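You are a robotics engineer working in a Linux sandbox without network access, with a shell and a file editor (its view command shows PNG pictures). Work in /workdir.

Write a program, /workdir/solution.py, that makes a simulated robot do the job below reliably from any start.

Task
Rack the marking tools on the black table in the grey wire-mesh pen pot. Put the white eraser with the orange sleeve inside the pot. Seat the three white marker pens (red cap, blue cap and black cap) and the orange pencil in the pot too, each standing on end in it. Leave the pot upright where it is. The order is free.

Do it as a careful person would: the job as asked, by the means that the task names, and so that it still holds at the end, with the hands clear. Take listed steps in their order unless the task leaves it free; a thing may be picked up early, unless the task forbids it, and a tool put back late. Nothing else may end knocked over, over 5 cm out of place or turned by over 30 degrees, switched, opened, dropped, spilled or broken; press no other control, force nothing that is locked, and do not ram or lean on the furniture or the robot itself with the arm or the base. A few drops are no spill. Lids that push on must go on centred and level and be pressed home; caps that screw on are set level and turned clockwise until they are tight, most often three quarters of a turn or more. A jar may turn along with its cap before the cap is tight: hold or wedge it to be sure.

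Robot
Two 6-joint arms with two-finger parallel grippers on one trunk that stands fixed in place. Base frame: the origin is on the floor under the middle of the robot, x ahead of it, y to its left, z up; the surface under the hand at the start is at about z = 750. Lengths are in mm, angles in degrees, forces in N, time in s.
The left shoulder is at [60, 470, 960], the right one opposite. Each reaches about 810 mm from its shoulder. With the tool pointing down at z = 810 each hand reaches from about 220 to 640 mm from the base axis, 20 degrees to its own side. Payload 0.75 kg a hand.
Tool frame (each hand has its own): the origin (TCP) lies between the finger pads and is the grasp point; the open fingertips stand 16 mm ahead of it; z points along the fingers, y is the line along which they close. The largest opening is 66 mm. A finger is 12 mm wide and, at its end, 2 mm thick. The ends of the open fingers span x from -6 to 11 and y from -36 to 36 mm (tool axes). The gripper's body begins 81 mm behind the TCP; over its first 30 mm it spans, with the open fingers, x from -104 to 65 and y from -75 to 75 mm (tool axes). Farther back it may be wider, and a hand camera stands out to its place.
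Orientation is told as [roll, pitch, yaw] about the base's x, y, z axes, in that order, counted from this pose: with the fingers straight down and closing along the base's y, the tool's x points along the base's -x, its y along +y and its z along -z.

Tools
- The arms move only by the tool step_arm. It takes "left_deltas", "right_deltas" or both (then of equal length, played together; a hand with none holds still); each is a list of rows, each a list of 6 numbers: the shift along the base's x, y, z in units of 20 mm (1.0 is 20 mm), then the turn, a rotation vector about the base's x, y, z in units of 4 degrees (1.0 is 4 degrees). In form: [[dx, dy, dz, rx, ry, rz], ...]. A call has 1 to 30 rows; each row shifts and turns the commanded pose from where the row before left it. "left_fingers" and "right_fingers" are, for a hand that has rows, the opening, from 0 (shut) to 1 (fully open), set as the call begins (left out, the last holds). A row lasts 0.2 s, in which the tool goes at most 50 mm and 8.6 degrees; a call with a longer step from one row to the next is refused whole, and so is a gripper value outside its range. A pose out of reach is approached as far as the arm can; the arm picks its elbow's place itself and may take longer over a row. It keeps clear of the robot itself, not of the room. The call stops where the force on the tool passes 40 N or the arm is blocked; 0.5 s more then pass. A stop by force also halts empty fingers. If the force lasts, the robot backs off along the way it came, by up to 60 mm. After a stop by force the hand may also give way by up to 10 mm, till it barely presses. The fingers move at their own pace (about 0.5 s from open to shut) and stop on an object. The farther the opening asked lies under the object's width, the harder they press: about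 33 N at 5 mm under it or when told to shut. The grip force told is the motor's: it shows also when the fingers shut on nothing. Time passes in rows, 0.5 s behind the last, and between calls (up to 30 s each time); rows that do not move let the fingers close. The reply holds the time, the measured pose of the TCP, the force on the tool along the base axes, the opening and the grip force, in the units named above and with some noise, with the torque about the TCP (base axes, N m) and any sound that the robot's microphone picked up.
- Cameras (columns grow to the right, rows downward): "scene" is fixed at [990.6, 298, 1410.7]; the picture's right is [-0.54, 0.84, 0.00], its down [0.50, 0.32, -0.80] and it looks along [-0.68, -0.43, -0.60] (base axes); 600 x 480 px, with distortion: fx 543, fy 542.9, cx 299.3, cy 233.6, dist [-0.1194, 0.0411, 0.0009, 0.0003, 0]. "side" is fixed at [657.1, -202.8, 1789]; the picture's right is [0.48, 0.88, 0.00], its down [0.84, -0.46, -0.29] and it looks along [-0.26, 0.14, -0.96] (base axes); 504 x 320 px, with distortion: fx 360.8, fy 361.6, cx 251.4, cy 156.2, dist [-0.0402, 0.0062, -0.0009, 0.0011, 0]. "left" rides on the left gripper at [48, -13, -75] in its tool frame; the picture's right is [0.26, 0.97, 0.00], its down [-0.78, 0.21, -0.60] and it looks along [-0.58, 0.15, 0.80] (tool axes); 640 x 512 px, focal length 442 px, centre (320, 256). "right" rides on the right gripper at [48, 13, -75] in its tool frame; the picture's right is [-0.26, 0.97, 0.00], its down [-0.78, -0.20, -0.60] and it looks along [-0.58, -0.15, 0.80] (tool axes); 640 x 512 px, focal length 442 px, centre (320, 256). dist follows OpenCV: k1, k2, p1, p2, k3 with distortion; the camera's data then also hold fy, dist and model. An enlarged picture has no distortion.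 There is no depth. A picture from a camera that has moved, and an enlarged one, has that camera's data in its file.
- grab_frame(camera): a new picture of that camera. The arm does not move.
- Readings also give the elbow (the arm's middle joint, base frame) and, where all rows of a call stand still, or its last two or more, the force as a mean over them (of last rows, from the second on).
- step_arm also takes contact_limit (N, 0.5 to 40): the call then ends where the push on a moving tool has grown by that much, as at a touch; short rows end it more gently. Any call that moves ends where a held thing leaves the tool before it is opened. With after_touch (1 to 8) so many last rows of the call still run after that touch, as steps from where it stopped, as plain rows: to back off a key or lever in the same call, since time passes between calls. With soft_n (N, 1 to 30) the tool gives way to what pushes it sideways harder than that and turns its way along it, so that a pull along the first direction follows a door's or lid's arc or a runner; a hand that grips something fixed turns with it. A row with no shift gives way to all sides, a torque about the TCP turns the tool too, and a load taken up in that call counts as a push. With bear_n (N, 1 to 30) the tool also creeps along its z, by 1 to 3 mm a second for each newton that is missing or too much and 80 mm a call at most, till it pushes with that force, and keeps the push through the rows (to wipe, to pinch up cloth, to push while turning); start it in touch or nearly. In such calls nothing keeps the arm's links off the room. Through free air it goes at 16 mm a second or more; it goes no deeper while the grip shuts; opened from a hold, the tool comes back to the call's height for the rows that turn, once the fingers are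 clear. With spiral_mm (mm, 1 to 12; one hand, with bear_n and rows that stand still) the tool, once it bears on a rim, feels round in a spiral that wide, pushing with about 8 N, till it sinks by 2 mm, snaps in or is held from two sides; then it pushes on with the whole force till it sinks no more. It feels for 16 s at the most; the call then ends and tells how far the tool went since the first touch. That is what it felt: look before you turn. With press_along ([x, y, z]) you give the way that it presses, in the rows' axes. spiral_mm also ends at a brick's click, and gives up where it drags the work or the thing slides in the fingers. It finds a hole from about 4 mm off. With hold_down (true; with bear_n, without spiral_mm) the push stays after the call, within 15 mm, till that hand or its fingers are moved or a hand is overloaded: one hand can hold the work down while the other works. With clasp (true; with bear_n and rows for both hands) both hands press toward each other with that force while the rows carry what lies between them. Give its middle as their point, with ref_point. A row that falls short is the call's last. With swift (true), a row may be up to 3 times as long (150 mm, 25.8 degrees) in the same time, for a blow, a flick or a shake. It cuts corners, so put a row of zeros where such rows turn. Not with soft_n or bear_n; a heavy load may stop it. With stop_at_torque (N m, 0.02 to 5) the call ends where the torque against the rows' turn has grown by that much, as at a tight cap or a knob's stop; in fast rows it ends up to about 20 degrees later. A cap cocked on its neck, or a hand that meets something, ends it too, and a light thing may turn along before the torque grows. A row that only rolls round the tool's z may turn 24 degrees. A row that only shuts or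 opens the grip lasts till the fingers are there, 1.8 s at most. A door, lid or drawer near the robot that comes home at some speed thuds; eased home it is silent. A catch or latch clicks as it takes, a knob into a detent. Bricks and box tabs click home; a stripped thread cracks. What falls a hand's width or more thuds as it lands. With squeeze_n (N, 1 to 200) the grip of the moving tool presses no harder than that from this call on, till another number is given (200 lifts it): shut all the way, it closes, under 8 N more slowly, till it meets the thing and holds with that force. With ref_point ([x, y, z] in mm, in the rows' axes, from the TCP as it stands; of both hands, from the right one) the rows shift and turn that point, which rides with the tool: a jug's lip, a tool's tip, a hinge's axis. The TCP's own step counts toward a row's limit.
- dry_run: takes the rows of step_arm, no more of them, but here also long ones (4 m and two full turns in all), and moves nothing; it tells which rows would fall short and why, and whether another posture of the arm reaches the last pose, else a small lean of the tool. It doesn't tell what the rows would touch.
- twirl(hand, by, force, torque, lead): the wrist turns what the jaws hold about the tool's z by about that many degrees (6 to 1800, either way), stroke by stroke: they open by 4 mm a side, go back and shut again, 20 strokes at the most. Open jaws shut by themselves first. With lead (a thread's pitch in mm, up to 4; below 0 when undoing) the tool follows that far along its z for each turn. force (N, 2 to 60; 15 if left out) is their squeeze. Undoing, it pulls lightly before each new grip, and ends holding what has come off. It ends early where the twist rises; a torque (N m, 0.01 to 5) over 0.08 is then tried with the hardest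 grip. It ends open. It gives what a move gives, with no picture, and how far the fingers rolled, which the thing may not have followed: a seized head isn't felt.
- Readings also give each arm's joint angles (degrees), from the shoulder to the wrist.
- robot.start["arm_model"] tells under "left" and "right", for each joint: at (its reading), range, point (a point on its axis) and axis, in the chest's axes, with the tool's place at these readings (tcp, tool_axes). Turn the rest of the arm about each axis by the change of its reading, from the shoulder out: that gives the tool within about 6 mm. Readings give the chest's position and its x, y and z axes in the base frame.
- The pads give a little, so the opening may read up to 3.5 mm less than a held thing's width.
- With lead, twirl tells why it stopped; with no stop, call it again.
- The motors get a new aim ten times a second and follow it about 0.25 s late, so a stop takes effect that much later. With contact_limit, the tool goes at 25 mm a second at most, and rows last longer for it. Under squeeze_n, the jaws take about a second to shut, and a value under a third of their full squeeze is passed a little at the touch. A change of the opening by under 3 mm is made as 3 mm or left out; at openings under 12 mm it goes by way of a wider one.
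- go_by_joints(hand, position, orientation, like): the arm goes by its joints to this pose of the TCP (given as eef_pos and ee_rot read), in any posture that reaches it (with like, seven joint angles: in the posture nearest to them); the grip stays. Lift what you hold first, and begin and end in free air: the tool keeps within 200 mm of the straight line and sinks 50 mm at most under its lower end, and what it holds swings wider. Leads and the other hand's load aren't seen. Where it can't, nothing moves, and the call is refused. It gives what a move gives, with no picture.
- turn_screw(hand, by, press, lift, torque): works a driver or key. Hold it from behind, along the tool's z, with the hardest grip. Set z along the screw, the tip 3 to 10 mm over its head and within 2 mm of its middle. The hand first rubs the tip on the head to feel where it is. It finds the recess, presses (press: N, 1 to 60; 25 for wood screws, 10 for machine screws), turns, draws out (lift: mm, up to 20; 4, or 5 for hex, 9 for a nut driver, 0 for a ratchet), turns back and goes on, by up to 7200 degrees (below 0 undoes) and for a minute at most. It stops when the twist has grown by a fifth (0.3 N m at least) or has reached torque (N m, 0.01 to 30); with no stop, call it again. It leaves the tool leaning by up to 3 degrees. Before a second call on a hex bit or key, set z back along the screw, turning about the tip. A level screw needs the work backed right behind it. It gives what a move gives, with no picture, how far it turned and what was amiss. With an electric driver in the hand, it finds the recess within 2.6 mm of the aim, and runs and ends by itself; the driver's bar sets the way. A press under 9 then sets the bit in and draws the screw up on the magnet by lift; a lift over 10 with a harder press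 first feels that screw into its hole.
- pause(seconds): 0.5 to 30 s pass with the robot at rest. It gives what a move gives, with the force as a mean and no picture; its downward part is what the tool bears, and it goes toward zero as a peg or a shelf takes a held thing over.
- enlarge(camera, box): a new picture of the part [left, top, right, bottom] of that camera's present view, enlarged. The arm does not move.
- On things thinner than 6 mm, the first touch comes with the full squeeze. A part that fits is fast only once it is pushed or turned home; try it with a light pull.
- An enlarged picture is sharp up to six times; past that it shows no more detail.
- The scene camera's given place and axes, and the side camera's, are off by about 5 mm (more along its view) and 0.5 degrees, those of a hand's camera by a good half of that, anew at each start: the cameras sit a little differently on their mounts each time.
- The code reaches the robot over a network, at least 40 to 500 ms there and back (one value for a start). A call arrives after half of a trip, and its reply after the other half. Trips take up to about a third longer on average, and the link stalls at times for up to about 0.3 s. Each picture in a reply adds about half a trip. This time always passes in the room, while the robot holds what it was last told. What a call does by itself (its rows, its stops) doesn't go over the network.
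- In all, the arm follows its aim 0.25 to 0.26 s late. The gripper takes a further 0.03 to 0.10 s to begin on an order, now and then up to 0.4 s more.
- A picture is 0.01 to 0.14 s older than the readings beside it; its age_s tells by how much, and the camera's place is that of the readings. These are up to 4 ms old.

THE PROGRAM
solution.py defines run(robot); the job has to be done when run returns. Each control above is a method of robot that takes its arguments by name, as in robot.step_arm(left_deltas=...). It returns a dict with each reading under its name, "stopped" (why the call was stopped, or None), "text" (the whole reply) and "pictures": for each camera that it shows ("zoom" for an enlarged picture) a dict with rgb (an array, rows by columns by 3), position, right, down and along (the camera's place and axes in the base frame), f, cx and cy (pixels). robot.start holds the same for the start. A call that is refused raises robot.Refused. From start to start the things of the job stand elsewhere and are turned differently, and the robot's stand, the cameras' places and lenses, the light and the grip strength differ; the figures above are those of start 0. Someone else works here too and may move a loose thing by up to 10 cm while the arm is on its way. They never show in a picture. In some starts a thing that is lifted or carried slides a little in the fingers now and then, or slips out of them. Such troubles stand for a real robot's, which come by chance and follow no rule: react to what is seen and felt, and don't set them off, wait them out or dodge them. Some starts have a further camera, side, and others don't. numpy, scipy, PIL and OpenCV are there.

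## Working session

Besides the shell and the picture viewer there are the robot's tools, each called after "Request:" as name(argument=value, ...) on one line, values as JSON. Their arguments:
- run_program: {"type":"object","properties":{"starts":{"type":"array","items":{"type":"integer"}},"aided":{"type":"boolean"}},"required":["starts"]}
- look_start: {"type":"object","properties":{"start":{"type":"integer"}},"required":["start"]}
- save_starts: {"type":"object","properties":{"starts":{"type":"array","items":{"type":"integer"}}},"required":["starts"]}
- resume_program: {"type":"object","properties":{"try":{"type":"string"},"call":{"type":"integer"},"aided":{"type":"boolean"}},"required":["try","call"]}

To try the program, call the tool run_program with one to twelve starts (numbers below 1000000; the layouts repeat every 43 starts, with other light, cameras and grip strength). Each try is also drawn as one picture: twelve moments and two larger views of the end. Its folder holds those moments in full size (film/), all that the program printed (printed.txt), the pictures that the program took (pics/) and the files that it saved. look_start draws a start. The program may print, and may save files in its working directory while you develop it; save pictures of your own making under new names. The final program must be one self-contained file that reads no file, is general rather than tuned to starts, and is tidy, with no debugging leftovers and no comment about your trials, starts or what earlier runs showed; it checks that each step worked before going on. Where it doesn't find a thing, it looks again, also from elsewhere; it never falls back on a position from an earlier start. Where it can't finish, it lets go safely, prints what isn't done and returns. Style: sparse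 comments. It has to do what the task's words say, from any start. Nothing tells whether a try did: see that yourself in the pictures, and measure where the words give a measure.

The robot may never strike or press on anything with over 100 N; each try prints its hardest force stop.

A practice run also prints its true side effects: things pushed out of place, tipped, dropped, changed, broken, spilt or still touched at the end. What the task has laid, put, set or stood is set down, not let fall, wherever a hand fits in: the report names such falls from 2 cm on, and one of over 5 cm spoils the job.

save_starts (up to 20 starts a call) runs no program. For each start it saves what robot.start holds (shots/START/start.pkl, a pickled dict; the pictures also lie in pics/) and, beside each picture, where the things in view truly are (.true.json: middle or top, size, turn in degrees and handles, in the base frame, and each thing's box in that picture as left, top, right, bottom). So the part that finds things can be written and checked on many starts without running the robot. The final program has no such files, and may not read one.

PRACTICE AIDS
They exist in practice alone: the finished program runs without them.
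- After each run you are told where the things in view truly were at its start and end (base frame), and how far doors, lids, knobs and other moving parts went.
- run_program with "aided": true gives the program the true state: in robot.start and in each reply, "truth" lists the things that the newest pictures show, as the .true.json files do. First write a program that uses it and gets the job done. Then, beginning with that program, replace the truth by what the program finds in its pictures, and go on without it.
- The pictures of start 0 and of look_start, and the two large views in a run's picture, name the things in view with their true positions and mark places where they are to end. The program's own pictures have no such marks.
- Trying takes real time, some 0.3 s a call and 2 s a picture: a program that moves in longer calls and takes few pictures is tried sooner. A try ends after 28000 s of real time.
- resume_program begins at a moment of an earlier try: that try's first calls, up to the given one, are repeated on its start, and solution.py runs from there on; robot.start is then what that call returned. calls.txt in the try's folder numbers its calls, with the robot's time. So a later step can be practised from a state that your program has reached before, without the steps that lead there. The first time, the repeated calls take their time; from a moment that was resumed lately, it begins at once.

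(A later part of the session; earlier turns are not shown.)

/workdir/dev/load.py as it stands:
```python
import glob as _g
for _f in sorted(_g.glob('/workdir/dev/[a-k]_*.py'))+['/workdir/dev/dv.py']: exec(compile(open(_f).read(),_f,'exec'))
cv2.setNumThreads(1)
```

```bash
cd /workdir/dev && cat j_job.py
```

```text
# ---------------------------------------------------------------- the job

ORDER = ["eraser", "red marker", "blue marker", "black marker", "pencil"]
ATTEMPTS = 14
FALLBACKS = {"pot": ("pot", "stand", "lay"), "stand": ("stand", "lay"), "lay": ("lay", "stand")}


def nearer_hand(point):
    return min(HANDS, key=lambda hand: norm(SHOULDER[hand] - point))


class Job:
    def __init__(self, robot):
        self.robot, self.belief = robot, Belief()
        self.arms = Arms(robot, self.belief)
        self.eyes = Eyes(robot, self.belief, self.arms)
        self.racked, self.unconfirmed, self.last_held = self.eyes.racked, set(), {}
        self.parked = {hand: self.eyes.parking(hand) for hand in HANDS}
        self.calibrated, self.waiting, self.exit, self.goal = set(), set(), {}, {}
        self.failed, self.bumps = ({name: [] for name in TOOLS} for _ in range(2))
        self.relays, self.attempts, self.put_off = (dict.fromkeys(TOOLS, 0) for _ in range(3))

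    def held(self, hand):
        return next((name for name, holder in self.belief.holder.items() if holder == hand), None)

    def slipped(self, hand, name):
        return self.arms.opening[hand] < 0.45 * grip_width(name, self.belief.own_pose(name))

    def planner(self, name):
        return Planner(self.eyes, name, self.bumps[name])

    def travel(self, hand, goal, opening=None):
        if goal is None:
            raise Setback(f"the {hand} arm can't get there")
        arms, name = self.arms, self.held(hand)
        carried = placed(SHAPES[name].balls, self.belief.own_pose(name)) if name else None
        for slowness in (1, 1.5, 2.5, 4):
            lift = route(self.belief, hand, goal, Room(self.belief, [name]), carried)
            stopped = arms.swing(hand, goal, lift, slowness, opening)
            if not stopped or "force" not in stopped:
                break
        if stopped:
            raise Setback(f"the {hand} arm stopped: {stopped}")
        if hand in arms.adrift:
            self.attempt(arms.jump, hand, solve(hand, arms.command[hand]))

    def park(self, *hands):
        for hand in hands:
            if np.abs(self.belief.q[hand] - self.parked[hand]).max() > rad(6):
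                self.travel(hand, self.parked[hand])

    def look_at(self, hand, target, azimuth, tilt, distance, **wishes):
        q = viewpoint(self.belief, hand, target, azimuth, rad(tilt), distance, **wishes)
        self.travel(hand, q, FULL_OPENING)

    def use(self, hand):
        """Clears the other arm away; the first time, looks from several sides to learn how this one truly stands."""
        belief = self.belief
        self.park(*(other for other in HANDS if other != hand))
        if hand in self.calibrated or "pot" not in belief.base:
            return
        handy = SHOULDER[hand] + vec(330, -200 * SIDE[hand], 0)
        places = [belief.pose(name).p for name in belief.base if name not in self.racked]
        target = np.mean(sorted(places, key=lambda place: norm(place - handy))[:2] + [belief.pose("pot").p], 0)
        outward = heading(target - SHOULDER[hand])
        for turn, tilt, distance, rolled in ((0, 10, 380, False), (60, 20, 300, False), (-60, 20, 300, False),
                                             (-50, 40, 330, True), (50, 40, 330, True)):
            q = viewpoint(belief, hand, target, outward + rad(turn), rad(tilt), distance, rolled)
            if q is not None:
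                self.travel(hand, q)
                self.eyes.observe(self.eyes.view(hand))
        self.calibrated.add(hand)

    def missing(self):
        return [name for name in SHAPES if name not in self.belief.base]

    def survey(self):
        self.park(*HANDS)
        views = [self.eyes.view(camera) for camera in self.eyes.fixed]
        for view in views if self.belief.base else ():
            self.eyes.observe(view)
        self.eyes.discover(views, self.missing())
        self.eyes.map_table(views[0])
        return views

    def sweep(self, name):
        """Searches the table closer up: with the fixed cameras, then with those of the empty hands."""
        belief, eyes = self.belief, self.eyes
        spots = [vec(x, y, TABLE) for y in (0, 230, -230, 440, -440) for x in (330, 520, 700)]
        for camera in sorted(eyes.fixed, reverse=True):
            for spot in spots:
                view = name not in belief.base and eyes.view(camera, spot, 190)
                if view:
                    eyes.discover([view], self.missing(), spot, 130, 2)
        for spot in sorted(spots, key=lambda spot: spot[1] < 0):
            hand = "left" if spot[1] >= 0 else "right"
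            if name not in belief.base and not self.held(hand):
                self.use(hand)
                self.look_at(hand, spot, heading(spot - SHOULDER[hand]), 10, 380)
                eyes.discover([eyes.view(hand)], self.missing(), spot, 220, 4)

    def find(self, name):
        """Looks for a thing on the table and, if it left the fingers near the pot, in there."""
        belief = self.belief
        self.survey()
        last = self.last_held.get(name)
        if name not in belief.base and last and norm((last.p - belief.pose("pot").p)[:2]) < 200:
            hand = nearer_hand(belief.pose("pot").p)
            self.use(hand)
            self.rack(hand, name, last)
        if name not in belief.base:
            self.sweep(name)
        if name not in belief.base and last and inside(name, last, belief.pose("pot").p, 6):
            belief.put(name, last, LOOSE)
            self.racked.append(name)
            self.unconfirmed.add(name)
        if name not in belief.base:
            self.eyes.ruled_out[name].clear()
            for other in TOOLS if name == "pot" else [name]:
                self.attempts[other] += ATTEMPTS // 4
            raise Setback(f"the {name} can't be found")

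    def look_over(self, hand, name, azimuth):
        """Makes sure from above where a thing lies."""
        belief, eyes = self.belief, self.eyes
        self.use(hand)
        for turn, distance in ((0, 240), (60, 320)):
            pose = belief.pose(name)
            self.look_at(hand, pose.p, azimuth + rad(turn), 10, distance, watched=pose(SHAPES[name].balls[::2, :3]))
            if name in eyes.observe(eyes.view(hand), hunt=name):
                eyes.sightings[name].append(belief.pose(name).p)
                return
        eyes.lose(name)
        raise Setback(f"the {name} isn't where it was")

    def approach(self, name):
        """Chooses a hand and a grasp that still fit after a near look."""
        for _ in range(4):
            planned = self.belief.pose(name)
            hand, grasp = self.planner(name).grasp(self.failed[name], self.relays[name])
            hand = hand or nearer_hand(planned.p)
            self.look_over(hand, name, heading(-grasp.tool(planned).R[:, 0] if grasp else planned.p - SHOULDER[hand]))
            if not differs(self.belief.pose(name), planned, 7, 6):
                if grasp:
                    return hand, grasp
                self.waiting.add(name)
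                self.put_off[name] += 1
                if self.put_off[name] % 3 == 0:
                    self.eyes.lose(name, for_good=True)
                raise Setback(f"there is no way to take the {name} now")
        raise Setback(f"the {name} keeps moving")

    def pick(self, hand, grasp):
        belief, arms, name = self.belief, self.arms, grasp.name
        planned = belief.pose(name)

        def tool(height):
            return grasp.tool(belief.pose(name)).moved(height * UP)

        self.travel(hand, belief.joints(hand, tool(60)), grasp.opening)
        self.exit[hand] = tool(60)
        self.failed[name].append(tool(0))
        for height, within in ((60, 6), (18, 2.5)):
            arms.go(hand, tool(height), within)
            seen = self.eyes.confirm(hand, name)
            if not seen or differs(belief.pose(name), planned, 10, 10):
                if not seen:
                    self.eyes.lose(name)
                raise Setback(f"the {name} isn't where it was")
        arms.go(hand, tool(10), 2.0, pace=5)
        if on_end(planned):
            arms.go(hand, tool(0), 2.5, pace=3)
        else:
            arms.touch_down(hand, tool(0))
        if belief.tool(hand).p[2] > tool(5).p[2]:
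            raise Setback(f"the fingers don't get down beside the {name}")
        if not -5 < arms.grip(hand, 0) - grasp.width < 5:
            arms.grip(hand, max(grasp.opening, arms.opening[hand] + 8))
            if sum(norm(other.p - planned.p) < 90 for other in self.failed[name]) >= 3:
                self.failed[name].clear()
                self.eyes.lose(name, for_good=True)
            raise Setback(f"the fingers missed the {name}")
        belief.put(name, squared(grasp.grip), HELD, hand)
        self.goal[name] = grasp.goal
        self.failed[name].pop()
        arms.go(hand, belief.tool(hand).moved(20 * UP), 20, pace=5)
        self.leave(hand)

    def leave(self, hand):
        """Goes back up the way the hand came down."""
        if hand in self.exit:
            self.arms.go(hand, self.exit[hand], 15, pace=8)
            del self.exit[hand]

    def inspect(self, hand, name):
        """Looks at the held thing and its surroundings from all cameras; returns what they confirm."""
        belief = self.belief
        if self.slipped(hand, name):
            raise Setback(f"the {name} has slipped out")
        about, pot = belief.pose(name).p, belief.pose("pot").p
        over_pot = norm((about - pot)[:2]) < 100
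        if over_pot:
            belief.loosen("pot", on_table("pot", 0.7, 0))
        views = self.eyes.views(hand, (about + pot + 50 * UP) / 2 if over_pot else about, 140)
        seen = self.eyes.check_grip(views, name)
        for other in self.racked if over_pot else ():
            self.eyes.check_racked(views, other, enough=0.42)
        return seen

    def choose_placing(self, hand, name):
        planner, options = self.planner(name), []
        for goal in FALLBACKS[self.goal[name]]:
            if goal != "stand" or name == "eraser":
                options.append(planner.placing(hand, self.belief.own_pose(name), goal))
                if options[-1].cost < 9 + self.attempts[name]:
                    break
        best = min(options, key=lambda placing: placing.cost)
        if best.pose is None:
            raise Setback(f"there is no place for the {name}")
        return best

    def deliver(self, hand, name):
        """Takes a held thing to the pot, or to a place on the table from which it is better taken."""
        belief = self.belief
        self.inspect(hand, name)
        vouched = False
        for _ in range(4):
            placing, grip, pot = self.choose_placing(hand, name), belief.own_pose(name), belief.pose("pot").p
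            top = 60 if placing.goal != "pot" else 120 if name == "eraser" else 150
            contents = {other: belief.pose(other) for other in self.racked}
            self.travel(hand, belief.joints(hand, placing.tool(grip, top)))
            if "pot" not in self.inspect(hand, name) and placing.goal == "pot" and not vouched:
                self.hunt_pot()
                vouched = True
                continue
            shift = (belief.pose("pot").p - pot) * (1, 1, 0)
            stirred = any(differs(belief.pose(other), pose.moved(shift), 5, 8) for other, pose in contents.items())
            if norm(shift) < 6 and not stirred and not differs(belief.own_pose(name), grip, 6, 7):
                placing.pose = placing.pose.moved(shift * (placing.goal == "pot"))
                return self.lower(hand, name, placing, top)
        raise Setback(f"the {name} or the pot doesn't keep still")

    def hunt_pot(self):
        """Looks for the pot with the arms out of the way."""
        self.park(*HANDS)
        views = [self.eyes.view(camera) for camera in self.eyes.fixed]
        if not self.eyes.see_pot(views):
            self.eyes.discover(views, ["pot"])
            raise Setback("the pot isn't where it was")

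    def watch(self, hand, name, placing):
        """Checks on the way down that the thing and the pot have kept their places."""
        belief = self.belief
        grip, pot = belief.own_pose(name), belief.pose("pot").p
        belief.loosen(name, HELD / 9)
        if name not in self.eyes.observe(self.eyes.view(hand)):
            self.inspect(hand, name)
        shift = (belief.pose("pot").p - pot) * (1, 1, 0)
        if norm(shift) > 6 or differs(belief.own_pose(name), grip, 8, 8):
            raise Setback(f"the {name} or the pot has shifted")
        placing.pose = placing.pose.moved(shift)

    def lower(self, hand, name, placing, top):
        belief, arms = self.belief, self.arms

        def tool(height):
            return placing.tool(belief.own_pose(name), height)

        self.exit[hand] = tool(top)
        for height in [h for h in (top - 8, 110, 82, 45, 12) if h < top - 5]:
            foot = foot_of(name, belief.own_pose(name))[0]
            if arms.go(hand, tool(height), 2.0, (foot, PINCH), 8) > 6:
                self.bumps[name].append((*(belief.tool(hand)(foot) - 5 * UP), 5))
                raise Setback(f"something is in the way of the {name}")
            if height in (110, 45) and placing.goal == "pot":
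                self.watch(hand, name, placing)
        arms.go(hand, tool(-1.5), 20, pace=3)
        pose = self.last_held[name] = belief.pose(name)
        arms.grip(hand, max(grip_width(name, belief.own_pose(name)) + (5 if name == "eraser" else 8), 15))
        if placing.goal == "pot":
            belief.put(name, pose, LOOSE)
            belief.loosen("pot", on_table("pot", 1.5, 0))
        else:
            self.eyes.lay(name, pose, 4)
            self.relays[name] += placing.goal == "lay"
        arms.go(hand, belief.tool(hand).moved(placing.way * 25), 20, pace=4)
        self.leave(hand)
        if placing.goal == "pot":
            self.rack(hand, name, pose)

    def rack(self, hand, name, pose):
        """Looks into the pot, notes how everything in it stands, and counts this thing as racked if it is there."""
        belief, eyes, seen = self.belief, self.eyes, set()
        belief.put(name, pose, LOOSE)
        self.racked.append(name)
        try:
            for turn in (0, 70, -70):
                middle = belief.pose("pot").p + 70 * UP
                self.look_at(hand, middle, heading(middle - SHOULDER[hand]) + rad(turn), 15, 260)
                views = eyes.views(hand, middle, 100)
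                for other in self.racked if eyes.see_pot(views) else ():
                    if other not in seen and eyes.check_racked(views, other, other == name):
                        seen.add(other)
                self.unconfirmed -= seen
                if name in seen:
                    break
        finally:
            if name not in seen:
                belief.drop(self.racked.pop())

    def recover(self):
        """Brings the hands back into free air and notes what has been lost."""
        self.belief.loosen("pot", on_table("pot", 2.5, 0))
        for hand in HANDS:
            self.arms.rest(hand)
            name = self.held(hand)
            if name and self.slipped(hand, name):
                self.last_held[name] = self.belief.pose(name)
                self.belief.drop(name)
            self.leave(hand)

    def start_afresh(self):
        """Forgets how the arms truly stand and where exactly the things lie."""
        belief = self.belief
        self.park(*HANDS)
        belief.forget_arms()
        self.calibrated.clear()
        for name in TOOLS:
            if name in belief.base and name not in self.racked:
                self.eyes.lay(name, belief.pose(name))
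        self.eyes.see_pot(self.survey())

    def let_go(self, hand, name):
        """Lays down a thing that can't be racked."""
        self.goal[name] = "lay"
        for _ in range(2):
            if self.held(hand) and not self.attempt(self.deliver, hand, name):
                self.attempt(self.recover)
        if self.held(hand):
            tool = self.exit[hand] = self.belief.tool(hand)
            balls = np.vstack([placed(finger_points(20), tool), *self.eyes.shapes([name])])
            self.attempt(self.arms.go, hand, tool.moved(UP * (TABLE - (balls[:, 2] - balls[:, 3]).min())), 20)
            self.arms.grip(hand, self.arms.opening[hand] + 10)
            self.belief.drop(name)
            self.leave(hand)

    def advance(self, name):
        """One pick and one placing that bring a thing nearer to the pot."""
        for needed in ("pot", name):
            if needed not in self.belief.base:
                self.find(needed)
        if name not in self.racked:
            if not self.belief.holder[name]:
                self.pick(*self.approach(name))
            self.deliver(self.belief.holder[name], name)
            self.waiting.clear()

    def begin(self):
        for hand in HANDS:
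            self.attempt(self.arms.jump, hand, self.parked[hand])
        for view in self.survey():
            self.eyes.observe(view, [name for name in TOOLS if name in self.belief.base])
            self.eyes.remember(view)

    def take_stock(self):
        """With the hands clear, makes sure that nothing counted as racked lies on the table."""
        self.park(*HANDS)
        for name in self.eyes.strays(self.eyes.view("scene")):
            self.racked.remove(name)
            self.belief.drop(name)

    def attempt(self, step, *arguments):
        try:
            step(*arguments)
        except (Setback, self.robot.Refused, ArithmeticError, ValueError, cv2.error) as trouble:
            print(trouble)
            return False
        return True

    def next_thing(self):
        left = [name for name in ORDER if name not in self.racked and self.attempts[name] < ATTEMPTS]
        return min(left, key=lambda name: (not self.belief.holder.get(name), name in self.waiting), default=None)

    def run(self):
        self.attempt(self.begin)
        setbacks = 0
        while self.next_thing():
            name = self.next_thing()
            self.attempts[name] += 1
            setbacks = 0 if self.attempt(self.advance, name) else setbacks + 1
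            if setbacks:
                self.attempt(self.recover)
            if setbacks and setbacks % 3 == 0 and "pot" in self.belief.base and not any(self.belief.holder.values()):
                self.attempt(self.start_afresh)
            if self.belief.holder.get(name) and self.attempts[name] >= ATTEMPTS:
                self.attempt(self.let_go, self.belief.holder[name], name)
            if not self.next_thing():
                self.attempt(self.take_stock)
        for name in ORDER:
            if name not in self.racked:
                print(f"Not done: the {name} isn't in the pot.")
            elif name in self.unconfirmed:
                print(f"The {name} was let go in the pot, but couldn't be seen there.")


def run(robot):
    Job(robot).run()
```

```bash
cd /workdir/dev && cat d_search.py
```

```text
# ---------------------------------------------------------------- searching the table

AREA_MIDDLE, AREA_HALF = vec(480, 0), vec(350, 680)
HANDY_MIDDLE, HANDY_HALF = vec(465, 0), vec(255, 440)
CELL = 2.0


def plan_view(view, centre, half, z):
    """The picture laid on the level z, in a box about centre."""
    x, y = (c + np.arange(-int(h / CELL), int(h / CELL) + 1) * CELL for c, h in zip(centre, half))
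    points = np.stack(np.broadcast_arrays(x[None], y[:, None], z), -1)
    uv = view.pixels(points)
    zoom = view.scale(np.r_[centre, z]) * CELL
    rgb = cv2.GaussianBlur(view.rgb, (0, 0), min(0.4 * zoom, 2)) if zoom > 1.5 else view.rgb
    seen = view.shows(uv) & ((points - view.pose.p) @ view.pose.R[:, 2] > 30)
    return sample(rgb, uv), seen, points[..., :2]


def pot_places(view, centre, half, count):
    total = 0
    for z, share in ((97.6, 1.0), (10.8, 0.6)):
        rgb, seen, points = plan_view(view, centre, half + 50, TABLE + z)
        level = np.log(rgb.mean(2) + 12)
        thin = cv2.morphologyEx(level, cv2.MORPH_TOPHAT, np.ones((7, 7), np.uint8))
        r = np.hypot(*grid(50, CELL).T).reshape(51, 51)
        ring, beside = np.exp(-((r - 39.3) / 1.8) ** 2), np.exp(-((r - 47) / 2.5) ** 2)
        kernel = (ring / ring.sum() - beside / beside.sum()).astype(np.float32)
        total = total + share * cv2.filter2D(np.minimum(thin, 0.45) * seen, -1, kernel)
    total, points, out = total[25:-25, 25:-25], points[25:-25, 25:-25], []
    for _ in range(count):
        at = points[np.unravel_index(np.argmax(total), total.shape)]
        out.append(lying("pot", *at, 0))
        total[norm(points - at, axis=-1) < 14] = -9
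    return out


class Turned:
    """Plan views turned so that things at one angle lie along their rows."""

    def __init__(self, maps, degrees):
        h, w = maps[0].shape
        c, s = abs(math.cos(rad(degrees))), abs(math.sin(rad(degrees)))
        size = (int(w * c + h * s), int(w * s + h * c))
        self.warp = cv2.getRotationMatrix2D((w / 2, h / 2), degrees, 1)
        self.warp[:, 2] += (size[0] - w) / 2, (size[1] - h) / 2
        self.maps = [cv2.warpAffine(m, self.warp, size, borderMode=cv2.BORDER_REPLICATE) for m in maps]
        self.size, self.means, self.way = (w, h), {}, 1

    def box(self, layer, x, length, width, y=0):
        key = layer, int(length / CELL) | 1, int(width / CELL) | 1
        if key not in self.means:
            self.means[key] = cv2.blur(self.maps[layer], key[1:])
        return np.roll(self.means[key], (-round(y / CELL), -round(self.way * x / CELL)), (0, 1))

    def stripe(self, layer, x, length, width, beside, full):
        out = np.maximum(self.box(layer, x, length, width, beside), self.box(layer, x, length, width, -beside))
        return np.minimum((self.box(layer, x, length, width) - out) / full, 1)

    def likeness(self, name):
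        box, stripe = self.box, self.stripe
        if name == "pencil":
            parts = [stripe(ORANGE, x, 22, 2, 10, 0.6) for x in (-37, -12, 12, 37)]
            beyond = np.maximum(box(ORANGE, 70, 12, 2), box(ORANGE, -62, 12, 2))
            score = 0.5 * np.min(parts, 0) + 0.5 * np.mean(parts, 0) - 0.2 * beyond
        else:
            barrel = np.sort([stripe(WHITE, x, 24, 6, 18, 0.7) for x in (-45, -20, 4)], 0)
            steps = [box(WHITE, on, 14, 6) - box(WHITE, off, 14, 6) for on, off in ((8, 30), (-49, -69))]
            score = 0.3 * barrel[0] + 0.18 * barrel[1] + 0.12 * barrel[2] + 0.4 * np.minimum(np.min(steps, 0), 1)
            cap = stripe(CAPS[name], 44, 38, 6, 18, 1.0 if name == "black marker" else 0.5)
            on_paper = np.min([box(WHITE, x, 24, 6) for x in (-45, -20, 4)], 0) - math.log(BRIGHT)
            score = np.maximum(score, 0.7 * np.minimum(cap, 4 * on_paper))
            if name == "black marker":
                tints = [stripe(layer, x, 34, 6, 18, 0.4) for layer in (RED, BLUE) for x in (44, -85)]
                score -= 0.5 * np.maximum(np.max(tints, 0), 0)
            else:
                score = np.minimum(0.5 * (score + cap), 2 * cap)
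        return cv2.warpAffine(score, self.warp, self.size, flags=cv2.WARP_INVERSE_MAP | cv2.INTER_LINEAR)


def lying_places(view, names, centre, half, count):
    rgb, seen, points = plan_view(view, centre, half + 90, TABLE + 7)
    if not seen.any():
        return {name: [] for name in names}
    stack = layers_of(rgb)
    level = stack[GREY] + 25
    maps = [np.log(stack[WHITE] + 15), np.log(level), *(stack[[RED, BLUE, ORANGE]] / level), -np.log(level)]
    maps = [np.where(seen, m, np.median(m[seen])).astype(np.float32) for m in maps]
    best = {name: (np.full(seen.shape, -9, np.float32), np.zeros(seen.shape)) for name in names}
    for degrees in range(0, 180, 5):
        turned = Turned(maps, degrees)
        for turned.way in (1, -1):
            for name, (top, yaw) in best.items():
                score = turned.likeness(name)
                yaw[score > top] = rad(degrees) + (turned.way < 0) * math.pi
                np.maximum(top, score, out=top)
    out = {name: [] for name in names}
    for name, (top, yaw) in best.items():
        top, yaw, at = (a[45:-45, 45:-45] for a in (top, yaw, points))
        for _ in range(count):
            k = np.unravel_index(np.argmax(top), top.shape)
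            if top[k] > 0.15:
                out[name].append(lying(name, *at[k], yaw[k]))
            offset = np.abs((at - at[k]) @ rot_z(yaw[k])[:2, :2])
            top[(offset[..., 0] < 0.5 * SHAPES[name].length) & (offset[..., 1] < 14)] = -9
    return out


def eraser_places(view, centre, half, count):
    """For each patch of orange, the best few ways in which the eraser may rest there."""
    rgb, seen, points = plan_view(view, centre, half, TABLE + 10)
    stack = layers_of(rgb)
    orange = (stack[ORANGE] / (stack[GREY] + 25) * seen).clip(0, 0.6)
    ground = cv2.morphologyEx(orange, cv2.MORPH_OPEN, np.ones((23, 23)))
    patch = cv2.blur(cv2.erode(orange, np.ones((3, 3))), (7, 7)) - ground
    postures = (np.eye(3), rot_of((math.pi / 2, 0, 0)), rot_y(math.pi / 2), rot_y(-math.pi / 2))
    out = []
    for _ in range(count):
        k = np.unravel_index(np.argmax(patch), patch.shape)
        near = norm(points - points[k], axis=-1) < 36
        if patch[k] > 0.08:
            middle = np.average(points[near], 0, np.minimum(orange[near], 0.9 * patch[k]) ** 4)
            ray = vec(*middle, TABLE + 10) - view.pose.p
            out.append([])
            for posture in postures:
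                guesses = [resting("eraser", Pose(R=rot_z(yaw) @ posture)) for yaw in np.radians(np.arange(0, 360, 12))]
                sleeves = [guess(vec(-11.5, 0, 0)) for guess in guesses]
                guesses = [guess.moved(view.pose.p + ray * (sleeve[2] - view.pose.p[2]) / ray[2] - sleeve)
                           for guess, sleeve in zip(guesses, sleeves)]
                out[-1] += sorted(guesses, key=lambda guess: -agreement([view], "eraser", guess, 2.5))[:2]
        patch[near] = -9
    return out


def twin(name, pose):
    """The pose end for end that is easily mistaken for this one."""
    return pose @ Pose(({"black marker": -41.0, "pencil": -1.5, "eraser": -23.0}[name], 0, 0), rot_z(math.pi))


def strip(view, pose, x0, x1, ys, name=None):
    """Colours along lines beside a thing's axis; with its name, only where nothing is in front."""
    side = unit(np.cross(pose.R[:, 0], pose.p - view.pose.p))
    points = pose.p + np.linspace(x0, x1, 12)[None, :, None] * pose.R[:, 0] + ys[:, None, None] * side
    uv = view.pixels(points)
    seen = view.shows(uv).all(0) & (not name or ~view.blocked(points.mean(0), name))
    return sample(view.rgb, uv)[:, seen] if seen.sum() > 5 else None


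def right_way_round(view, name, pose):
    """Positive as far as the view speaks for this pose rather than its twin."""
    marks = []
    for option in (pose, twin(name, pose)):
        if name == "pencil":
            ends = [strip(view, option, *x, np.linspace(-1.5, 1.5, 3), name) for x in ((46, 55), (-56, -49))]
            if any(end is None for end in ends):
                return 0.0
            warmth = [(end[..., 0] - end[..., 2]).mean() / (end.mean() + 25) for end in ends]
            marks.append(4 * (warmth[0] - warmth[1]))
        else:
            cap = strip(view, option, 30, 60, np.arange(-13, 13.1, 1), name)
            if cap is None:
                return 0.0
            level = np.log(cap.mean(2) + 8)
            level -= level.mean(0)
            profile = level.mean(1, keepdims=True)
            marks.append(math.log((profile.std() + 0.02) / ((level - profile).std() + 0.03)))
    return (marks[0] - marks[1]) * (1 - (unit(pose.p - view.pose.p) @ pose.R[:, 0]) ** 2)


def settle(view, name, pose, doubt=0.0):
    """Fits a thing that rests on the table; doubt is how far off the camera's height may be."""
    tilt = doubt / 2.5
    pose = refine([view], name, pose, spread(6, 6, doubt, tilt, tilt, 0 if name == "pot" else 6))
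    return Trace(view, name, pose).match(), pose


def slide(view, name, pose, doubt=0.0):
    """Like settle, but first moves a lying thing along its length, about which its long edges tell nothing."""
    best = settle(view, name, pose, doubt)
    if name == "pot" or on_end(pose):
        return best
    options = [best[1] @ Pose((x, 0, 0)) for x in range(-22, 23, 2) if abs(x) > 2]
    other = settle(view, name, max(options, key=lambda option: agreement([view], name, option, 1.2)), doubt)
    return other if other[0] > best[0] + 0.04 else best


def search(view, names, centre=None, reach=0, doubt=0.0, count=3):
    """For each name, the places on the table where it may be, as (match, pose), best first."""
    centre, half = (AREA_MIDDLE, AREA_HALF) if centre is None else (centre[:2], vec(reach, reach))
    pens = [name for name in names if name not in ("pot", "eraser")]
    places = lying_places(view, pens, centre, half, count) if pens else {}
    for name in pens:
        if name == "pencil":
            variants = [Pose((x, 0, 0)) for x in (-8, 0, 8)]
        else:
            variants = [Pose(), Pose((88, 0, 0), rot_z(math.pi))]
        places[name] = [[pose @ variant for variant in variants] for pose in places[name]]
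    if "pot" in names:
        places["pot"] = [[pose] for pose in pot_places(view, centre, half, count)]
    if "eraser" in names:
        places["eraser"] = eraser_places(view, centre, half + 30, count + 1)
    out = {}
    for name, groups in places.items():
        out[name] = []
        for group in groups:
            fits = [settle(view, name, pose, doubt) for pose in group]
            pose = max(fits, key=lambda entry: entry[0] + 0.07 * (entry[1].R[2, 2] > 0.7))[1]
            match, pose = slide(view, name, pose, doubt)
            if name in ("pencil", "black marker") and right_way_round(view, name, pose) < 0:
                match, pose = settle(view, name, twin(name, pose), doubt)
            remote = (np.abs(pose.p[:2] - HANDY_MIDDLE) - HANDY_HALF).max()
            out[name].append((match - np.clip(remote / 150, 0, 0.2), pose))
        out[name].sort(key=lambda entry: -entry[0])
    return out


def agreement(views, name, pose, tolerance=0.0):
    """The match over several views, each counting as far as it has the thing in sight."""
    total, weight = 0.0, 0.0
    for view in views:
        trace, reach = Trace(view, name, pose), float(np.clip(tolerance * view.scale(pose.p), 1.5, 7))
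        share = min(trace.in_sight(), 0.6)
        total += share * trace.match(reach, 0.8 if reach < 2.5 else 1.6 if reach < 5 else 3.0)
        weight += share
    return total / max(weight, 0.3)


def pursue(views, name, guesses, cov, allowed=lambda pose: True):
    """Tries guessed poses on the views and fits the best few; the first guess is favoured."""
    scores = np.array([agreement(views, name, pose, 2.2) for pose in guesses])
    tips = np.array([pose(np.diag(SHAPES[name].half)[:2]).ravel() for pose in guesses])
    best, k = (-1.0, guesses[0]), 0
    for attempt in range(min(7, len(guesses))):
        pose = refine(views, name, guesses[k], cov)
        score = agreement(views, name, pose)
        if score > best[0] + (0.06 if best[0] > 0 and attempt else 0) and allowed(pose):
            best = (score, pose)
        scores[norm(tips - tips[k], axis=1) < 5] = -9
        k = np.argmax(scores)
    return best


def clutter_of(view, things):
    """Plan maps of where the table is bare, and of where something bright lies that is none of these things."""
    rgb, seen, points = plan_view(view, AREA_MIDDLE, AREA_HALF, TABLE + 4)
    level = np.log(cv2.GaussianBlur(rgb, (0, 0), 1.0).mean(2) + 15)
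    usual = np.median(level[seen & (np.abs(points - (430, 0)) < (150, 400)).all(2)])
    ground = np.minimum(cv2.morphologyEx(level, cv2.MORPH_OPEN, np.ones((31, 31), np.uint8)), usual + 0.35)
    bright = (level - ground > 0.6) & plan_view(view.without(things), AREA_MIDDLE, AREA_HALF, TABLE + 4)[1]
    return seen & ~bright, cv2.morphologyEx(bright.astype(np.uint8), cv2.MORPH_OPEN, np.ones((3, 3))) > 0


class Margin:
    """How far points lie inside the marked part of a plan map."""

    def __init__(self, marked):
        self.depth = CELL * np.minimum(cv2.distanceTransform(marked.astype(np.uint8), cv2.DIST_L2, 3), 99)

    def __call__(self, points):
        return sample(self.depth, (points[..., :2] - AREA_MIDDLE + AREA_HALF) / CELL)
```

```bash
cd /workdir/dev && cat z_debug.py dv.py t29.py t44.py t50.py t52.py t51.py; sed -n 1,75p /workdir/runs/021_start814651/dbg.txt | cut -c1-220
```

```text
import sys, pickle, copy, time, traceback
np.set_printoptions(precision=1, suppress=True, linewidth=220, legacy='1.25')
import builtins, io
OUT = io.StringIO()
def print(*a):
    if a and isinstance(a[0], (ArithmeticError, ValueError, cv2.error)): builtins.print(traceback.format_exc(), file=OUT)
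    builtins.print(*a, file=OUT)
KIND = {'pot': 'pen pot', 'eraser': 'eraser', 'pencil': 'orange pencil'}
class Spy:
    def __init__(s, robot):
        s.robot, s.start, s.Refused = robot, robot.start, robot.Refused
        s.n, s.t, s.truth, s.pic, s.log, s.npic = 0, 0, robot.start.get('truth', []), None, [], 0
    def __getattr__(s, name):
        def call(**k):
            o = getattr(s.robot, name)(**k); s.n += 1; s.t = o.get('t', s.t); s.truth = o.get('truth', s.truth)
            if o.get('pictures'):
                (c, p), = list(o['pictures'].items())[:1]; s.npic += 1; s.pic = (s.n, c, {a: b for a, b in p.items() if a != 'rgb'})
            if o.get('stopped'): print(f'[{s.n}] STOP', o['stopped'])
            extra = [l for l in o['text'].split('\n') if any(w in l.lower() for w in ('sound', 'thud', 'click', 'heard', 'slid', 'left the'))]
            if extra: print(f'[{s.n}] TEXT', extra)
            if 'left_eef_pos' in o: s.last = o
            return o
        return call
def true_of(spy, name, pose):
    c = [t for t in spy.truth if t['name'] == KIND.get(name, 'marker pen')]
    mid = pose.p + (49 * UP if name == 'pot' else 0)
    return min(c, key=lambda t: norm(t['centre'] - mid)) if c else None
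def tell(spy, belief, name, P=None):
    P = P or belief.pose(name); t = true_of(spy, name, P)
    if t is None: return f'{name[:3]}@{P.p.round()}' + (f' lean {math.degrees(math.acos(min(1, abs(P.R[2, 0])))):.0f}' if abs(P.R[2, 0]) > .1 else '')
    e = P.p + (49 * UP if name == 'pot' else 0) - t['centre']
    s = f'{name[:3]}{e}'
    if name != 'pot' and (t.get('tilt') or abs(P.R[2, 0]) > .1):
        a = P.R[:, 0] * np.sign(P.R[2, 0]); s += f' az{math.degrees(heading(a)):.0f} el{math.degrees(math.asin(min(1, a[2]))):.0f} (T yaw{t.get("yaw"):.0f} tilt{t.get("tilt")} z{t.get("foot_top_z")[0]:.0f})'
    return s
def plain(o):
    if isinstance(o, Pose): return ('pose', o.p.copy(), o.R.copy())
    if isinstance(o, dict): return {k: plain(v) for k, v in o.items()}
    return copy.deepcopy(o)
def run(robot):
    spy = Spy(robot); job = Job(spy); B = job.belief; G = globals()
    def hook(obj, name, after=None, before=None):
        f = obj[name] if isinstance(obj, dict) else getattr(obj, name)
        def g(*a, **k):
            if before: before(*a, **k)
            r = f(*a, **k)
            if after: after(r, *a, **k)
            return r
        if isinstance(obj, dict): obj[name] = g
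        else: setattr(obj, name, g)
    def snap(r, camera, *a, **k):
        if r is not None:
            r.call = spy.pic[0]
            spy.log.append(dict(pic=spy.pic, npic=spy.npic, camera=camera, belief=plain({k: getattr(B, k) for k in ('x', 'P', 'base', 'holder', 'q', 'mount')}),
                                opening=dict(job.arms.opening), truth=spy.truth, racked=list(job.racked), facing=dict(job.eyes.facing)))
    hook(job.eyes, 'view', snap)
    def seen(r, view, *a, **k):
        if a and a[0] and (a[0] == ["eraser"] or "eraser" not in a[0]) and sys._getframe(2).f_code.co_name == "observe": return
        print(f'[{view.call}] t={spy.t:.0f} {view.camera}:', '; '.join(tell(spy, B, n) + f' m{Trace(view, n, B.pose(n)).match():.2f}' for n in sorted(r)))
    hook(job.eyes, 'observe', seen)
    hook(job.eyes, 'discover', lambda r, views, names, *a: print(f'[{views[0].call}] discover', '; '.join(tell(spy, B, n) if n in B.base else n + ' NOT FOUND' for n in names)))
    def pursued(r, views, name, guesses, *a, **k):
        print(f'[{views[0].call}] pursue n={len(guesses)} score {r[0]:.2f}', tell(spy, B, name, r[1]), 'moved', (r[1].p - guesses[0].p), f'{math.degrees(norm(turn_between(r[1].R[:, 0], guesses[0].R[:, 0]))):.0f}deg',
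              ' '.join(f'{v.camera[:2]}:{Trace(v, name, r[1]).match():.2f}/{Trace(v, name, r[1]).in_sight():.1f}' for v in views))
    hook(G, 'pursue', pursued)
    hook(job.arms, 'go', lambda r, hand, goal, *a, **k: print(f'[{spy.n}] go {goal.p.round()} miss {r:.1f} off {B.tool(hand).p - goal.p} w {job.arms.opening[hand]} F {spy.last.get(hand + "_ft_force")}'))
    hook(job.arms, 'touch_down', lambda r, hand, goal: print(f'[{spy.n}] touch {B.tool(hand).p[2] - goal.p[2]:.1f} Fz {job.arms.borne[hand]}'))
    hook(job.arms, 'grip', lambda r, hand, w: print(f'[{spy.n}] grip {w:.0f} -> {r} tool {B.tool(hand).p} lowest {placed(finger_points(r), B.tool(hand))[:, 2].min():.1f}'))
    hook(job, 'travel', lambda r, hand, goal, *a, **k: print(f'[{spy.n}] travel {hand} {np.degrees(goal).round()} err {np.degrees(np.abs(B.q[hand] - goal)).max():.1f}'))
    hook(job, 'advance', before=lambda name, *a: print('=====', name))
    hook(job, 'recover', before=lambda: print('!!!!! RECOVER', spy.n))
    def grasped(r, self, *a):
        hand, g = r
        if not g: return print('plan none')
        T = g.tool(B.pose(g.name))
        print(f'plan {hand} cost {g.cost:.1f} {g.goal} slant {math.degrees(slant_of(g.name, g.grip)):.0f} tool {T.p.round()} az {math.degrees(heading(-T.R[:, 0])):.0f} cpu {time.process_time() - t0:.0f}')
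    hook(Planner, 'grasp', grasped)
    def lowering(hand, name, P, top):
        f, t = ends(name, P.pose); o = B.pose('pot').p + 4 * UP if P.goal == 'pot' else 0
        print(f'lower {P.goal} cost {P.cost:.1f} foot {f - o} top {t - o} az {math.degrees(heading(P.tool(B.own_pose(name)).R[:, 2])):.0f}')
    hook(job, 'lower', before=lowering)
    def reviewed(r, hand, *a):
        tp = true_of(spy, 'pot', B.pose('pot'))
        for t in spy.truth if tp else ():
            d = np.array(t['centre'], float) - tp['centre']
            if norm(d[:2]) < 60: print('   TRUE', t['name'], d if t is not tp else t['centre'], 'yaw', t['yaw'], 'tilt', t['tilt'], t['foot_top_z'])
    hook(job, 'rack', reviewed); hook(job.eyes, 'strays', lambda r, v: print('strays', r))
    moves = []
    hook(job.arms, 'send', lambda r, hand, tools, *a, **k: moves.append((spy.n, hand, [solve(hand, t) for t in tools], B.q[hand].copy(), r, job.held(hand), spy.last.get(hand + '_ft_force'))))
    hook(job.arms, 'jump', lambda r, hand, q: (moves.append((spy.n, hand, [q], B.q[hand].copy(), 'jump', None, None)), print(f'[{spy.n}] jump', hand)))
    hook(job.eyes, 'lay', lambda r, name, pose, *a: print('lay', name, pose.p))
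    if 'extra' in G: extra(job, spy, hook)
    t0 = time.process_time()
    try: job.run()
    except Exception: print(traceback.format_exc())
    print('cpu', round(time.process_time() - t0), 'calls', spy.n, 'pictures', len(spy.log), 'attempts', job.attempts)
    for h in HANDS: k = B.x[B.slot[h]]; print(h, np.degrees(k[:6]), k[6:9], k[15:18], 'sd', np.sqrt(np.diag(B.P))[B.slot[h]][15:18])
    for c in job.eyes.fixed: k = B.x[B.slot[c]]; print(c, k[:3], np.degrees(k[3:]))
    open('dbg.txt', 'w').write(OUT.getvalue())
    builtins.print(' | '.join(l[:70] for l in OUT.getvalue().split('\n') if l.startswith(('the ', 'there ', 'something', 'Not ', 'The ', 'Traceback', 'cpu')) or 'TEXT' in l)[-700:])
    pickle.dump(spy.log, open('log.pkl', 'wb')); pickle.dump(moves, open('moves.pkl', 'wb'))
import pickle, json, glob, os, sys, time
np.set_printoptions(precision=1, suppress=True, linewidth=200)
def truth_things(tr, view=None):
    out=[]
    for t in tr:
        n={'pen pot':'pot','eraser':'eraser','orange pencil':'pencil','marker pen':'marker'}.get(t['name'])
        if n: out.append((n,t))
    return out
def start_truth(i):
    s=pickle.load(open(f'/workdir/shots/{i}/start.pkl','rb'))
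    v=View(s['pictures']['scene'],'scene'); res={}
    for n,t in truth_things(json.load(open(f'/workdir/shots/{i}/pics/000_scene.true.json'))['things']):
        x,y,_=t['centre']; yaw=rad(t['yaw'])
        if n=='marker':
            P=lying('red marker',x,y,yaw); P=P.moved(P.R[:,1]*-0.0)
            c=np.median(sample(v.rgb,v.pixels(P([[a,b,0] for a in range(30,60,4) for b in (-3,0,3)]))),0)
            res.setdefault('m',[]).append((c,P))
        else: res[n]=lying(n,x,y,yaw)
    m=res.pop('m'); m.sort(key=lambda a:a[0][0]-a[0][2])
    for n,(c,P) in zip(['blue marker','black marker','red marker'],m): res[n]=P
    return s,res
def draw(view, items, gain=1.0):
    im=np.clip(view.rgb[...,::-1]*gain,0,255).astype(np.uint8).copy()
    im[view.clear<0.5]=im[view.clear<0.5]//2+np.array([40,0,0],np.uint8)
    for it in items:
        name,pose=it[:2]; col=it[2] if len(it)>2 else (0,255,0)
        t=Trace(view,name,pose)
        for u in t.uv[t.weight>0]:
            if np.all(np.abs(u)<3000): cv2.circle(im,(int(round(u[0]*4)),int(round(u[1]*4))),4,col,-1,cv2.LINE_AA,2)
    return im
from mont import mont
def tool_pose(o,h): return Pose(o[h+'_eef_pos'], Rotation.from_euler('xyz',o[h+'_ee_rot'],degrees=True).as_matrix()@DOWN)
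def deg6(d): return np.r_[d[:3],np.degrees(d[3:])]
def unplain(o):
    if isinstance(o,tuple) and o and o[0]=='pose': return Pose(o[1],o[2])
    if isinstance(o,dict): return {k:unplain(v) for k,v in o.items()}
    return o
class Dummy: pass
_logs={}
def replay(run, call):
    """Eyes (with belief as before that picture) and the view taken at that call."""
    d=f'/workdir/runs/{run}'
    if run not in _logs: _logs[run]=pickle.load(open(d+'/log.pkl','rb'))
    e=[e for e in _logs[run] if e['pic'][0]==call][0]
    files=sorted((f for f in glob.glob(d+'/pics/*.png') if not os.path.basename(f).startswith('000_')),key=lambda f:int(os.path.basename(f).split('_')[0]))
    pic=dict(e['pic'][2]); pic['rgb']=cv2.imread(files[e['npic']-1])[...,::-1]
    B=Belief()
    for k,v in unplain(e['belief']).items(): setattr(B,k,copy.deepcopy(v))
    E=Eyes.__new__(Eyes); E.belief=B; E.arms=Dummy(); E.arms.opening=e['opening']; E.racked=list(e['racked']); E.facing=dict(e['facing']); E.ruled_out={n:[] for n in SHAPES}; E.fixed={}; E.sightings={n:[] for n in SHAPES}; E.backgrounds={}
    v=View(pic,e['camera']); v.file=files[e['npic']-1]; v.truth=e['truth']; v.call=call
    E.furnish(v)
    if e['camera'] in HANDS: hide_fingers(v,B.tool(e['camera']),e['opening'][e['camera']])
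    return E,v
import copy
def calls_of(run):
    if run not in _logs: _logs[run]=pickle.load(open(f'/workdir/runs/{run}/log.pkl','rb'))
    return [(e['pic'][0],e['camera']) for e in _logs[run]]
def show(run, calls, cols=3, w=520, gain=1.0):
    ims=[]
    for c in calls:
        E,v=replay(run,c); im=draw(v,[(n,E.belief.pose(n)) for n in E.belief.base],gain); im=cv2.resize(im,(640,512)); cv2.putText(im,f'{run[4:]} {c} {v.camera}',(4,20),0,0.7,(0,255,255),2); ims.append(im)
    return ims
def votes_pic(v,name,P,size=500,label=''):
    t=Trace(v,name,P); votes,seen=t.votes(); H=size/2
    im=v.rgb[...,::-1].astype(np.uint8).copy(); c0=np.clip(t.uv,0,v.size).mean(0); h=min(max(np.ptp(t.uv,axis=0).max()*.8,30),400)
    M=np.array([[H/h,0,H-c0[0]*H/h],[0,H/h,H-c0[1]*H/h]]); im=cv2.warpAffine(im,M,(size,size))
    for u,a,s in zip(t.uv,votes,seen):
        q=M@np.r_[u,1]
        if np.abs(q).max()<3000: cv2.circle(im,(int(q[0]),int(q[1])),3,(255,0,0) if s==0 else (0,int(255*max(a,0)),int(255*min(1,1-a))),-1)
    cv2.putText(im,f'{label} {t.match():.2f}',(4,20),0,0.6,(0,255,255),2)
    return im
exec(open('load.py').read())
run=sys.argv[1]
ims=show(run,[int(c) for c in sys.argv[2:]])
mont(ims,w=640,h=512)
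exec(open('load.py').read())
run=sys.argv[1]; name=sys.argv[2]; ims=[]
for c in map(int,sys.argv[3:]):
    E,v=replay(run,c); P=E.belief.pose(name)
    ims.append(votes_pic(v,name,P,label=str(c)))
mont(ims,w=500,h=500)
exec(open('load.py').read())
run='020_start376951'
for c in (24,29,32,34):
    E,v=replay(run,c); B=E.belief; name='eraser'
    E.observe(v,[n for n in B.base if n!='eraser']); E.furnish(v)
    ex=B.pose(name); cov=B.doubt(v,name); sigma=math.sqrt(np.linalg.eigvalsh(cov[:3,:3])[-1])
    p=refine([v],name,ex,2*cov+spread(1,1,.5,.3,.3,.5),2*sigma+2); t=Trace(v,name,p)
    print(c,'sigma %.1f'%sigma,'expected %.2f sight %.2f'%(t.match(),t.in_sight()),p.p)
    m,q=settle(v,name,p@Pose((-23,0,0),rot_z(math.pi)),1); print('    twin %.2f sight %.2f'%(m,Trace(v,name,q).in_sight()),q.p)
    for m,q in search(v,[name],ex.p,3*sigma+12+120*(c==29),1,2)[name]: print('    search %.2f sight %.2f'%(m,Trace(v,name,q).in_sight()),q.p,E.plausible(v,name,m,q))
    print('    ->',E.locate(v,name,120*(c==29)).p)
exec(open('load.py').read())
for run,c,name in (('020_start989230',99,'black marker'),('020_start968127',94,'red marker'),('020_start376951',24,'eraser'),('020_start376951',29,'eraser'),('020_start31414',28,'black marker')):
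    E,v=replay(run,c); p=E.locate(v,name); print(run,c,'sight %.2f'%Trace(v,name,E.belief.pose(name)).in_sight(),E.belief.pose(name).p,p and p.p)
exec(open('load.py').read())
import inspect, textwrap
src=open('d_search.py').read(); src=src[src.index('def eraser_places'):src.index('def twin')]
variants={'0.9':src,'0.6':src.replace('0.9 * patch','0.6 * patch'),'0.4':src.replace('0.9 * patch','0.4 * patch'),'0.6,3':src.replace('0.9 * patch','0.6 * patch').replace('2.5))[:2]','3.5))[:3]')}
runs=sorted(os.path.basename(d) for d in glob.glob('/workdir/runs/0[12][0689]_*') if os.path.exists(d+'/log.pkl') and not d.split('/')[-1].startswith('010'))[int(sys.argv[1])::2]
hits={k:[] for k in variants}; rng=np.random.default_rng(0)
for run in runs:
    cs=[(c,cam) for c,cam in calls_of(run) if 5<c<110]
    n=0
    for c,cam in cs:
        E,v=replay(run,c); B=E.belief
        if 'eraser' not in B.base or B.holder['eraser'] or 'eraser' in E.racked: continue
        T=[t for t in v.truth if t['name']=='eraser']
        if Trace(v,'eraser',B.pose('eraser')).in_sight()<.9 or not T or norm(B.pose('eraser').p-T[0]['centre'])>14: continue
        m,p=settle(v,'eraser',B.pose('eraser'),2)
        if m<.55: continue
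        n+=1
        if n>7: break
        ctr=p.p+np.r_[rng.uniform(-20,20,2),0]; row=[]
        for k,s in variants.items():
            exec(s,globals()); o=search(v,['eraser'],ctr,50,2,1)['eraser']
            ok=bool(o) and norm(o[0][1].p-p.p)<4; hits[k].append(ok); row.append(ok)
        if not all(row): print(run,c,cam,'m%.2f'%m,'end' if on_end(p) else '',row,flush=True)
print({k:(sum(h),len(h)) for k,h in hits.items()})
[1] jump left
[2] jump right
lay pencil [303.3 -54.4 753.6]
lay red marker [570.5 164.2 759. ]
lay blue marker [399.8  85.6 759. ]
lay pot [451.1 -55.5 750. ]
lay eraser [ 366.1 -197.   756. ]
lay black marker [ 346.2 -194.1  759. ]
[3] discover pot[-10.5  -3.1  -0. ]; era[-9.6  2.6 -0. ]; pen[-6.1  2.2  0.6]; red[-8.4 -4.8  0. ]; blu[-5.9 -2.2  0. ]; bla[-118.6   67.     0. ]
[3] t=5 scene: blu[-8.5 -4.9  0. ] m0.88; era[-11.4   1.2  -0. ] m0.83; pen[-7.9  0.5  0.6] m0.93; red[-11.9  -8.    0. ] m0.90
===== eraser
plan right cost 0.0 stand slant 48 tool [ 382. -206.  767.] az 176 cpu 19
[4] travel right [ 45. -18. 119.  -0.  68.   0.] err 0.5
[5] t=32 right: era[-3.2  5.5 -0. ] m0.82; pen[-1.8  5.1  0.6] m0.88; pot[-4.3  1.9 -0. ] m0.46; red[-4.3 -0.7  0. ] m0.87
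[6] travel right [ 18.  12. 104.  19.  65. -97.] err 0.2
[7] t=38 right: bla[-115.9   72.7    0.1] m0.33; blu[-1.8  4.9 -0. ] m0.77; pen[-1.5  7.6  0.6] m0.88; pot[-2.9  5.4 -0.1] m0.57; red[-3.1  4.2  0. ] m0.66
[9] travel right [ 72.  12. 104. -25.  65.  98.] err 0.4
[10] t=49 right: era[-3.1  6.4 -0. ] m0.78
[12] travel right [ 73.   3. 110. -47.  65. -83.] err 0.4
[13] t=61 right: bla[-116.3   70.8    0.1] m-0.03; blu[-2.5  2.7 -0. ] m0.94; era[-2.9  5.7  0. ] m0.74; pen[-2.1  5.4  0.6] m0.83; pot[-3.5  3.9 -0.2] m0.47
[16] travel right [ 18.   3. 111.  41.  65.  84.] err 0.6
[17] t=79 right: bla[-117.6   71.2    0.1] m0.42; pen[-2.2  5.3  0.6] m0.79
[20] travel right [  33.   31.   78.    3.   79. -144.] err 0.4
[21] t=96 right: era[-2.3  5.3 -0. ] m0.75; pen[-1.8  5.   0.7] m0.88
plan right cost 0.2 stand slant 55 tool [ 340. -198.  768.] az -5 cpu 27
[23] travel right [ 55.   6. 117. -14.  53.  66.] err 0.4
[24] t=112 right: era[-2.3  5.3 -0. ] m0.76
[25] travel right [ 60.  17. 125. -62.  37. 113.] err 0.3
[26] go [ 340. -198.  828.] miss 1.6 off [-1.1 -0.5 -1.6] w 38.1 F [-6.3, -11.5, 2.6]
[27] t=117 right: 
lay black marker [ 324.4 -194.9  759.2]
[28] t=117 scene: bla[-132.4   73.     0. ] m0.25; pen[-1.8  4.8  0.7] m0.77
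the eraser isn't where it was
!!!!! RECOVER 28
[31] go [ 340. -198.  828.] miss 1.0 off [ 0.8 -0.3  0.6] w 38.1 F [5.8, 10.0, -7.1]
===== eraser
[33] travel right [-55. -25. 128.   0.  77.   0.] err 0.3
lay black marker [ 343.9 -199.2  759.7]
[34] t=132 scene: bla[-112.6   69.7    0. ] m0.45; blu[-2.5  1.9 -0. ] m0.87; pen[-2.   4.7  0.7] m0.95; pot[-4.   2.6 -0.2] m0.44; red[-4.3  0.9  0.1] m0.89
[34] discover eraser NOT FOUND
[35] discover eraser NOT FOUND
[36] discover eraser NOT FOUND
[37] discover eraser NOT FOUND
[38] discover eraser NOT FOUND
[39] discover eraser NOT FOUND
[40] discover eraser NOT FOUND
[41] discover eraser NOT FOUND
[42] discover eraser NOT FOUND
[43] discover eraser NOT FOUND
[44] discover eraser NOT FOUND
[45] discover eraser NOT FOUND
[46] discover eraser NOT FOUND
[47] discover eraser NOT FOUND
[48] discover eraser NOT FOUND
[49] discover eraser NOT FOUND
[50] travel left [-45.   7.  92.   0.  71.  -0.] err 0.2
[51] t=152 left: blu[-0.4 -2.   0. ] m0.92; pen[-0.1  1.2  0.7] m0.92; pot[-2.1 -0.5 -0.3] m0.71; red[-1.6 -2.4  0. ] m0.95
[52] travel left [-66.  35.  68.  23.  77. -88.] err 0.4
[53] t=158 left: blu[ 0.4 -2.3  0. ] m0.81; pot[-1.6 -0.8 -0.3] m0.46; red[-0.7 -2.9  0. ] m0.90
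[55] travel left [-25.  35.  69. -18.  76.  82.] err 0.2
[56] t=168 left: blu[ 0.5 -2.5  0. ] m0.76; pen[0.4 0.7 0.7] m0.89; pot[-1.5 -1.1 -0.3] m0.61; red[-0.6 -3.2  0.1] m0.93
[58] travel left [ -26.   26.   78.  -38.   68. -101.] err 0.4
[59] t=180 left: blu[ 0.7 -2.4  0. ] m0.82; pen[0.6 0.9 0.7] m0.88; red[-0.4 -3.1  0.1] m0.89
[62] travel left [-66.  26.  77.  44.  68.  94.] err 0.4
[63] t=198 left: blu[ 1.8 -2.2  0. ] m0.84; pen[1.4 1.1 0.7] m0.86; pot[-0.5 -0.6 -0.4] m0.53; red[ 0.9 -3.2  0.1] m0.83
[65] travel left [-60.   2. 100.   3.  70.  -4.] err 0.4
[66] discover eraser NOT FOUND
[67] travel left [-46.  25.  68.   3.  79.  -4.] err 0.3
[68] discover eraser NOT FOUND
[69] travel left [-37.  32.  68.   3.  57.  -4.] err 0.9
[70] discover eraser NOT FOUND
[71] travel left [-42. -33. 132.   3.  73.  -4.] err 0.3
[72] discover eraser NOT FOUND
[73] travel left [-28.  -3. 105.   3.  69.  -4.] err 0.2
[74] discover eraser NOT FOUND
```

```bash
cd /workdir/dev && python3 t29.py 021_start814651 3 7 13 27 28 34
```

```text
(no output)
```

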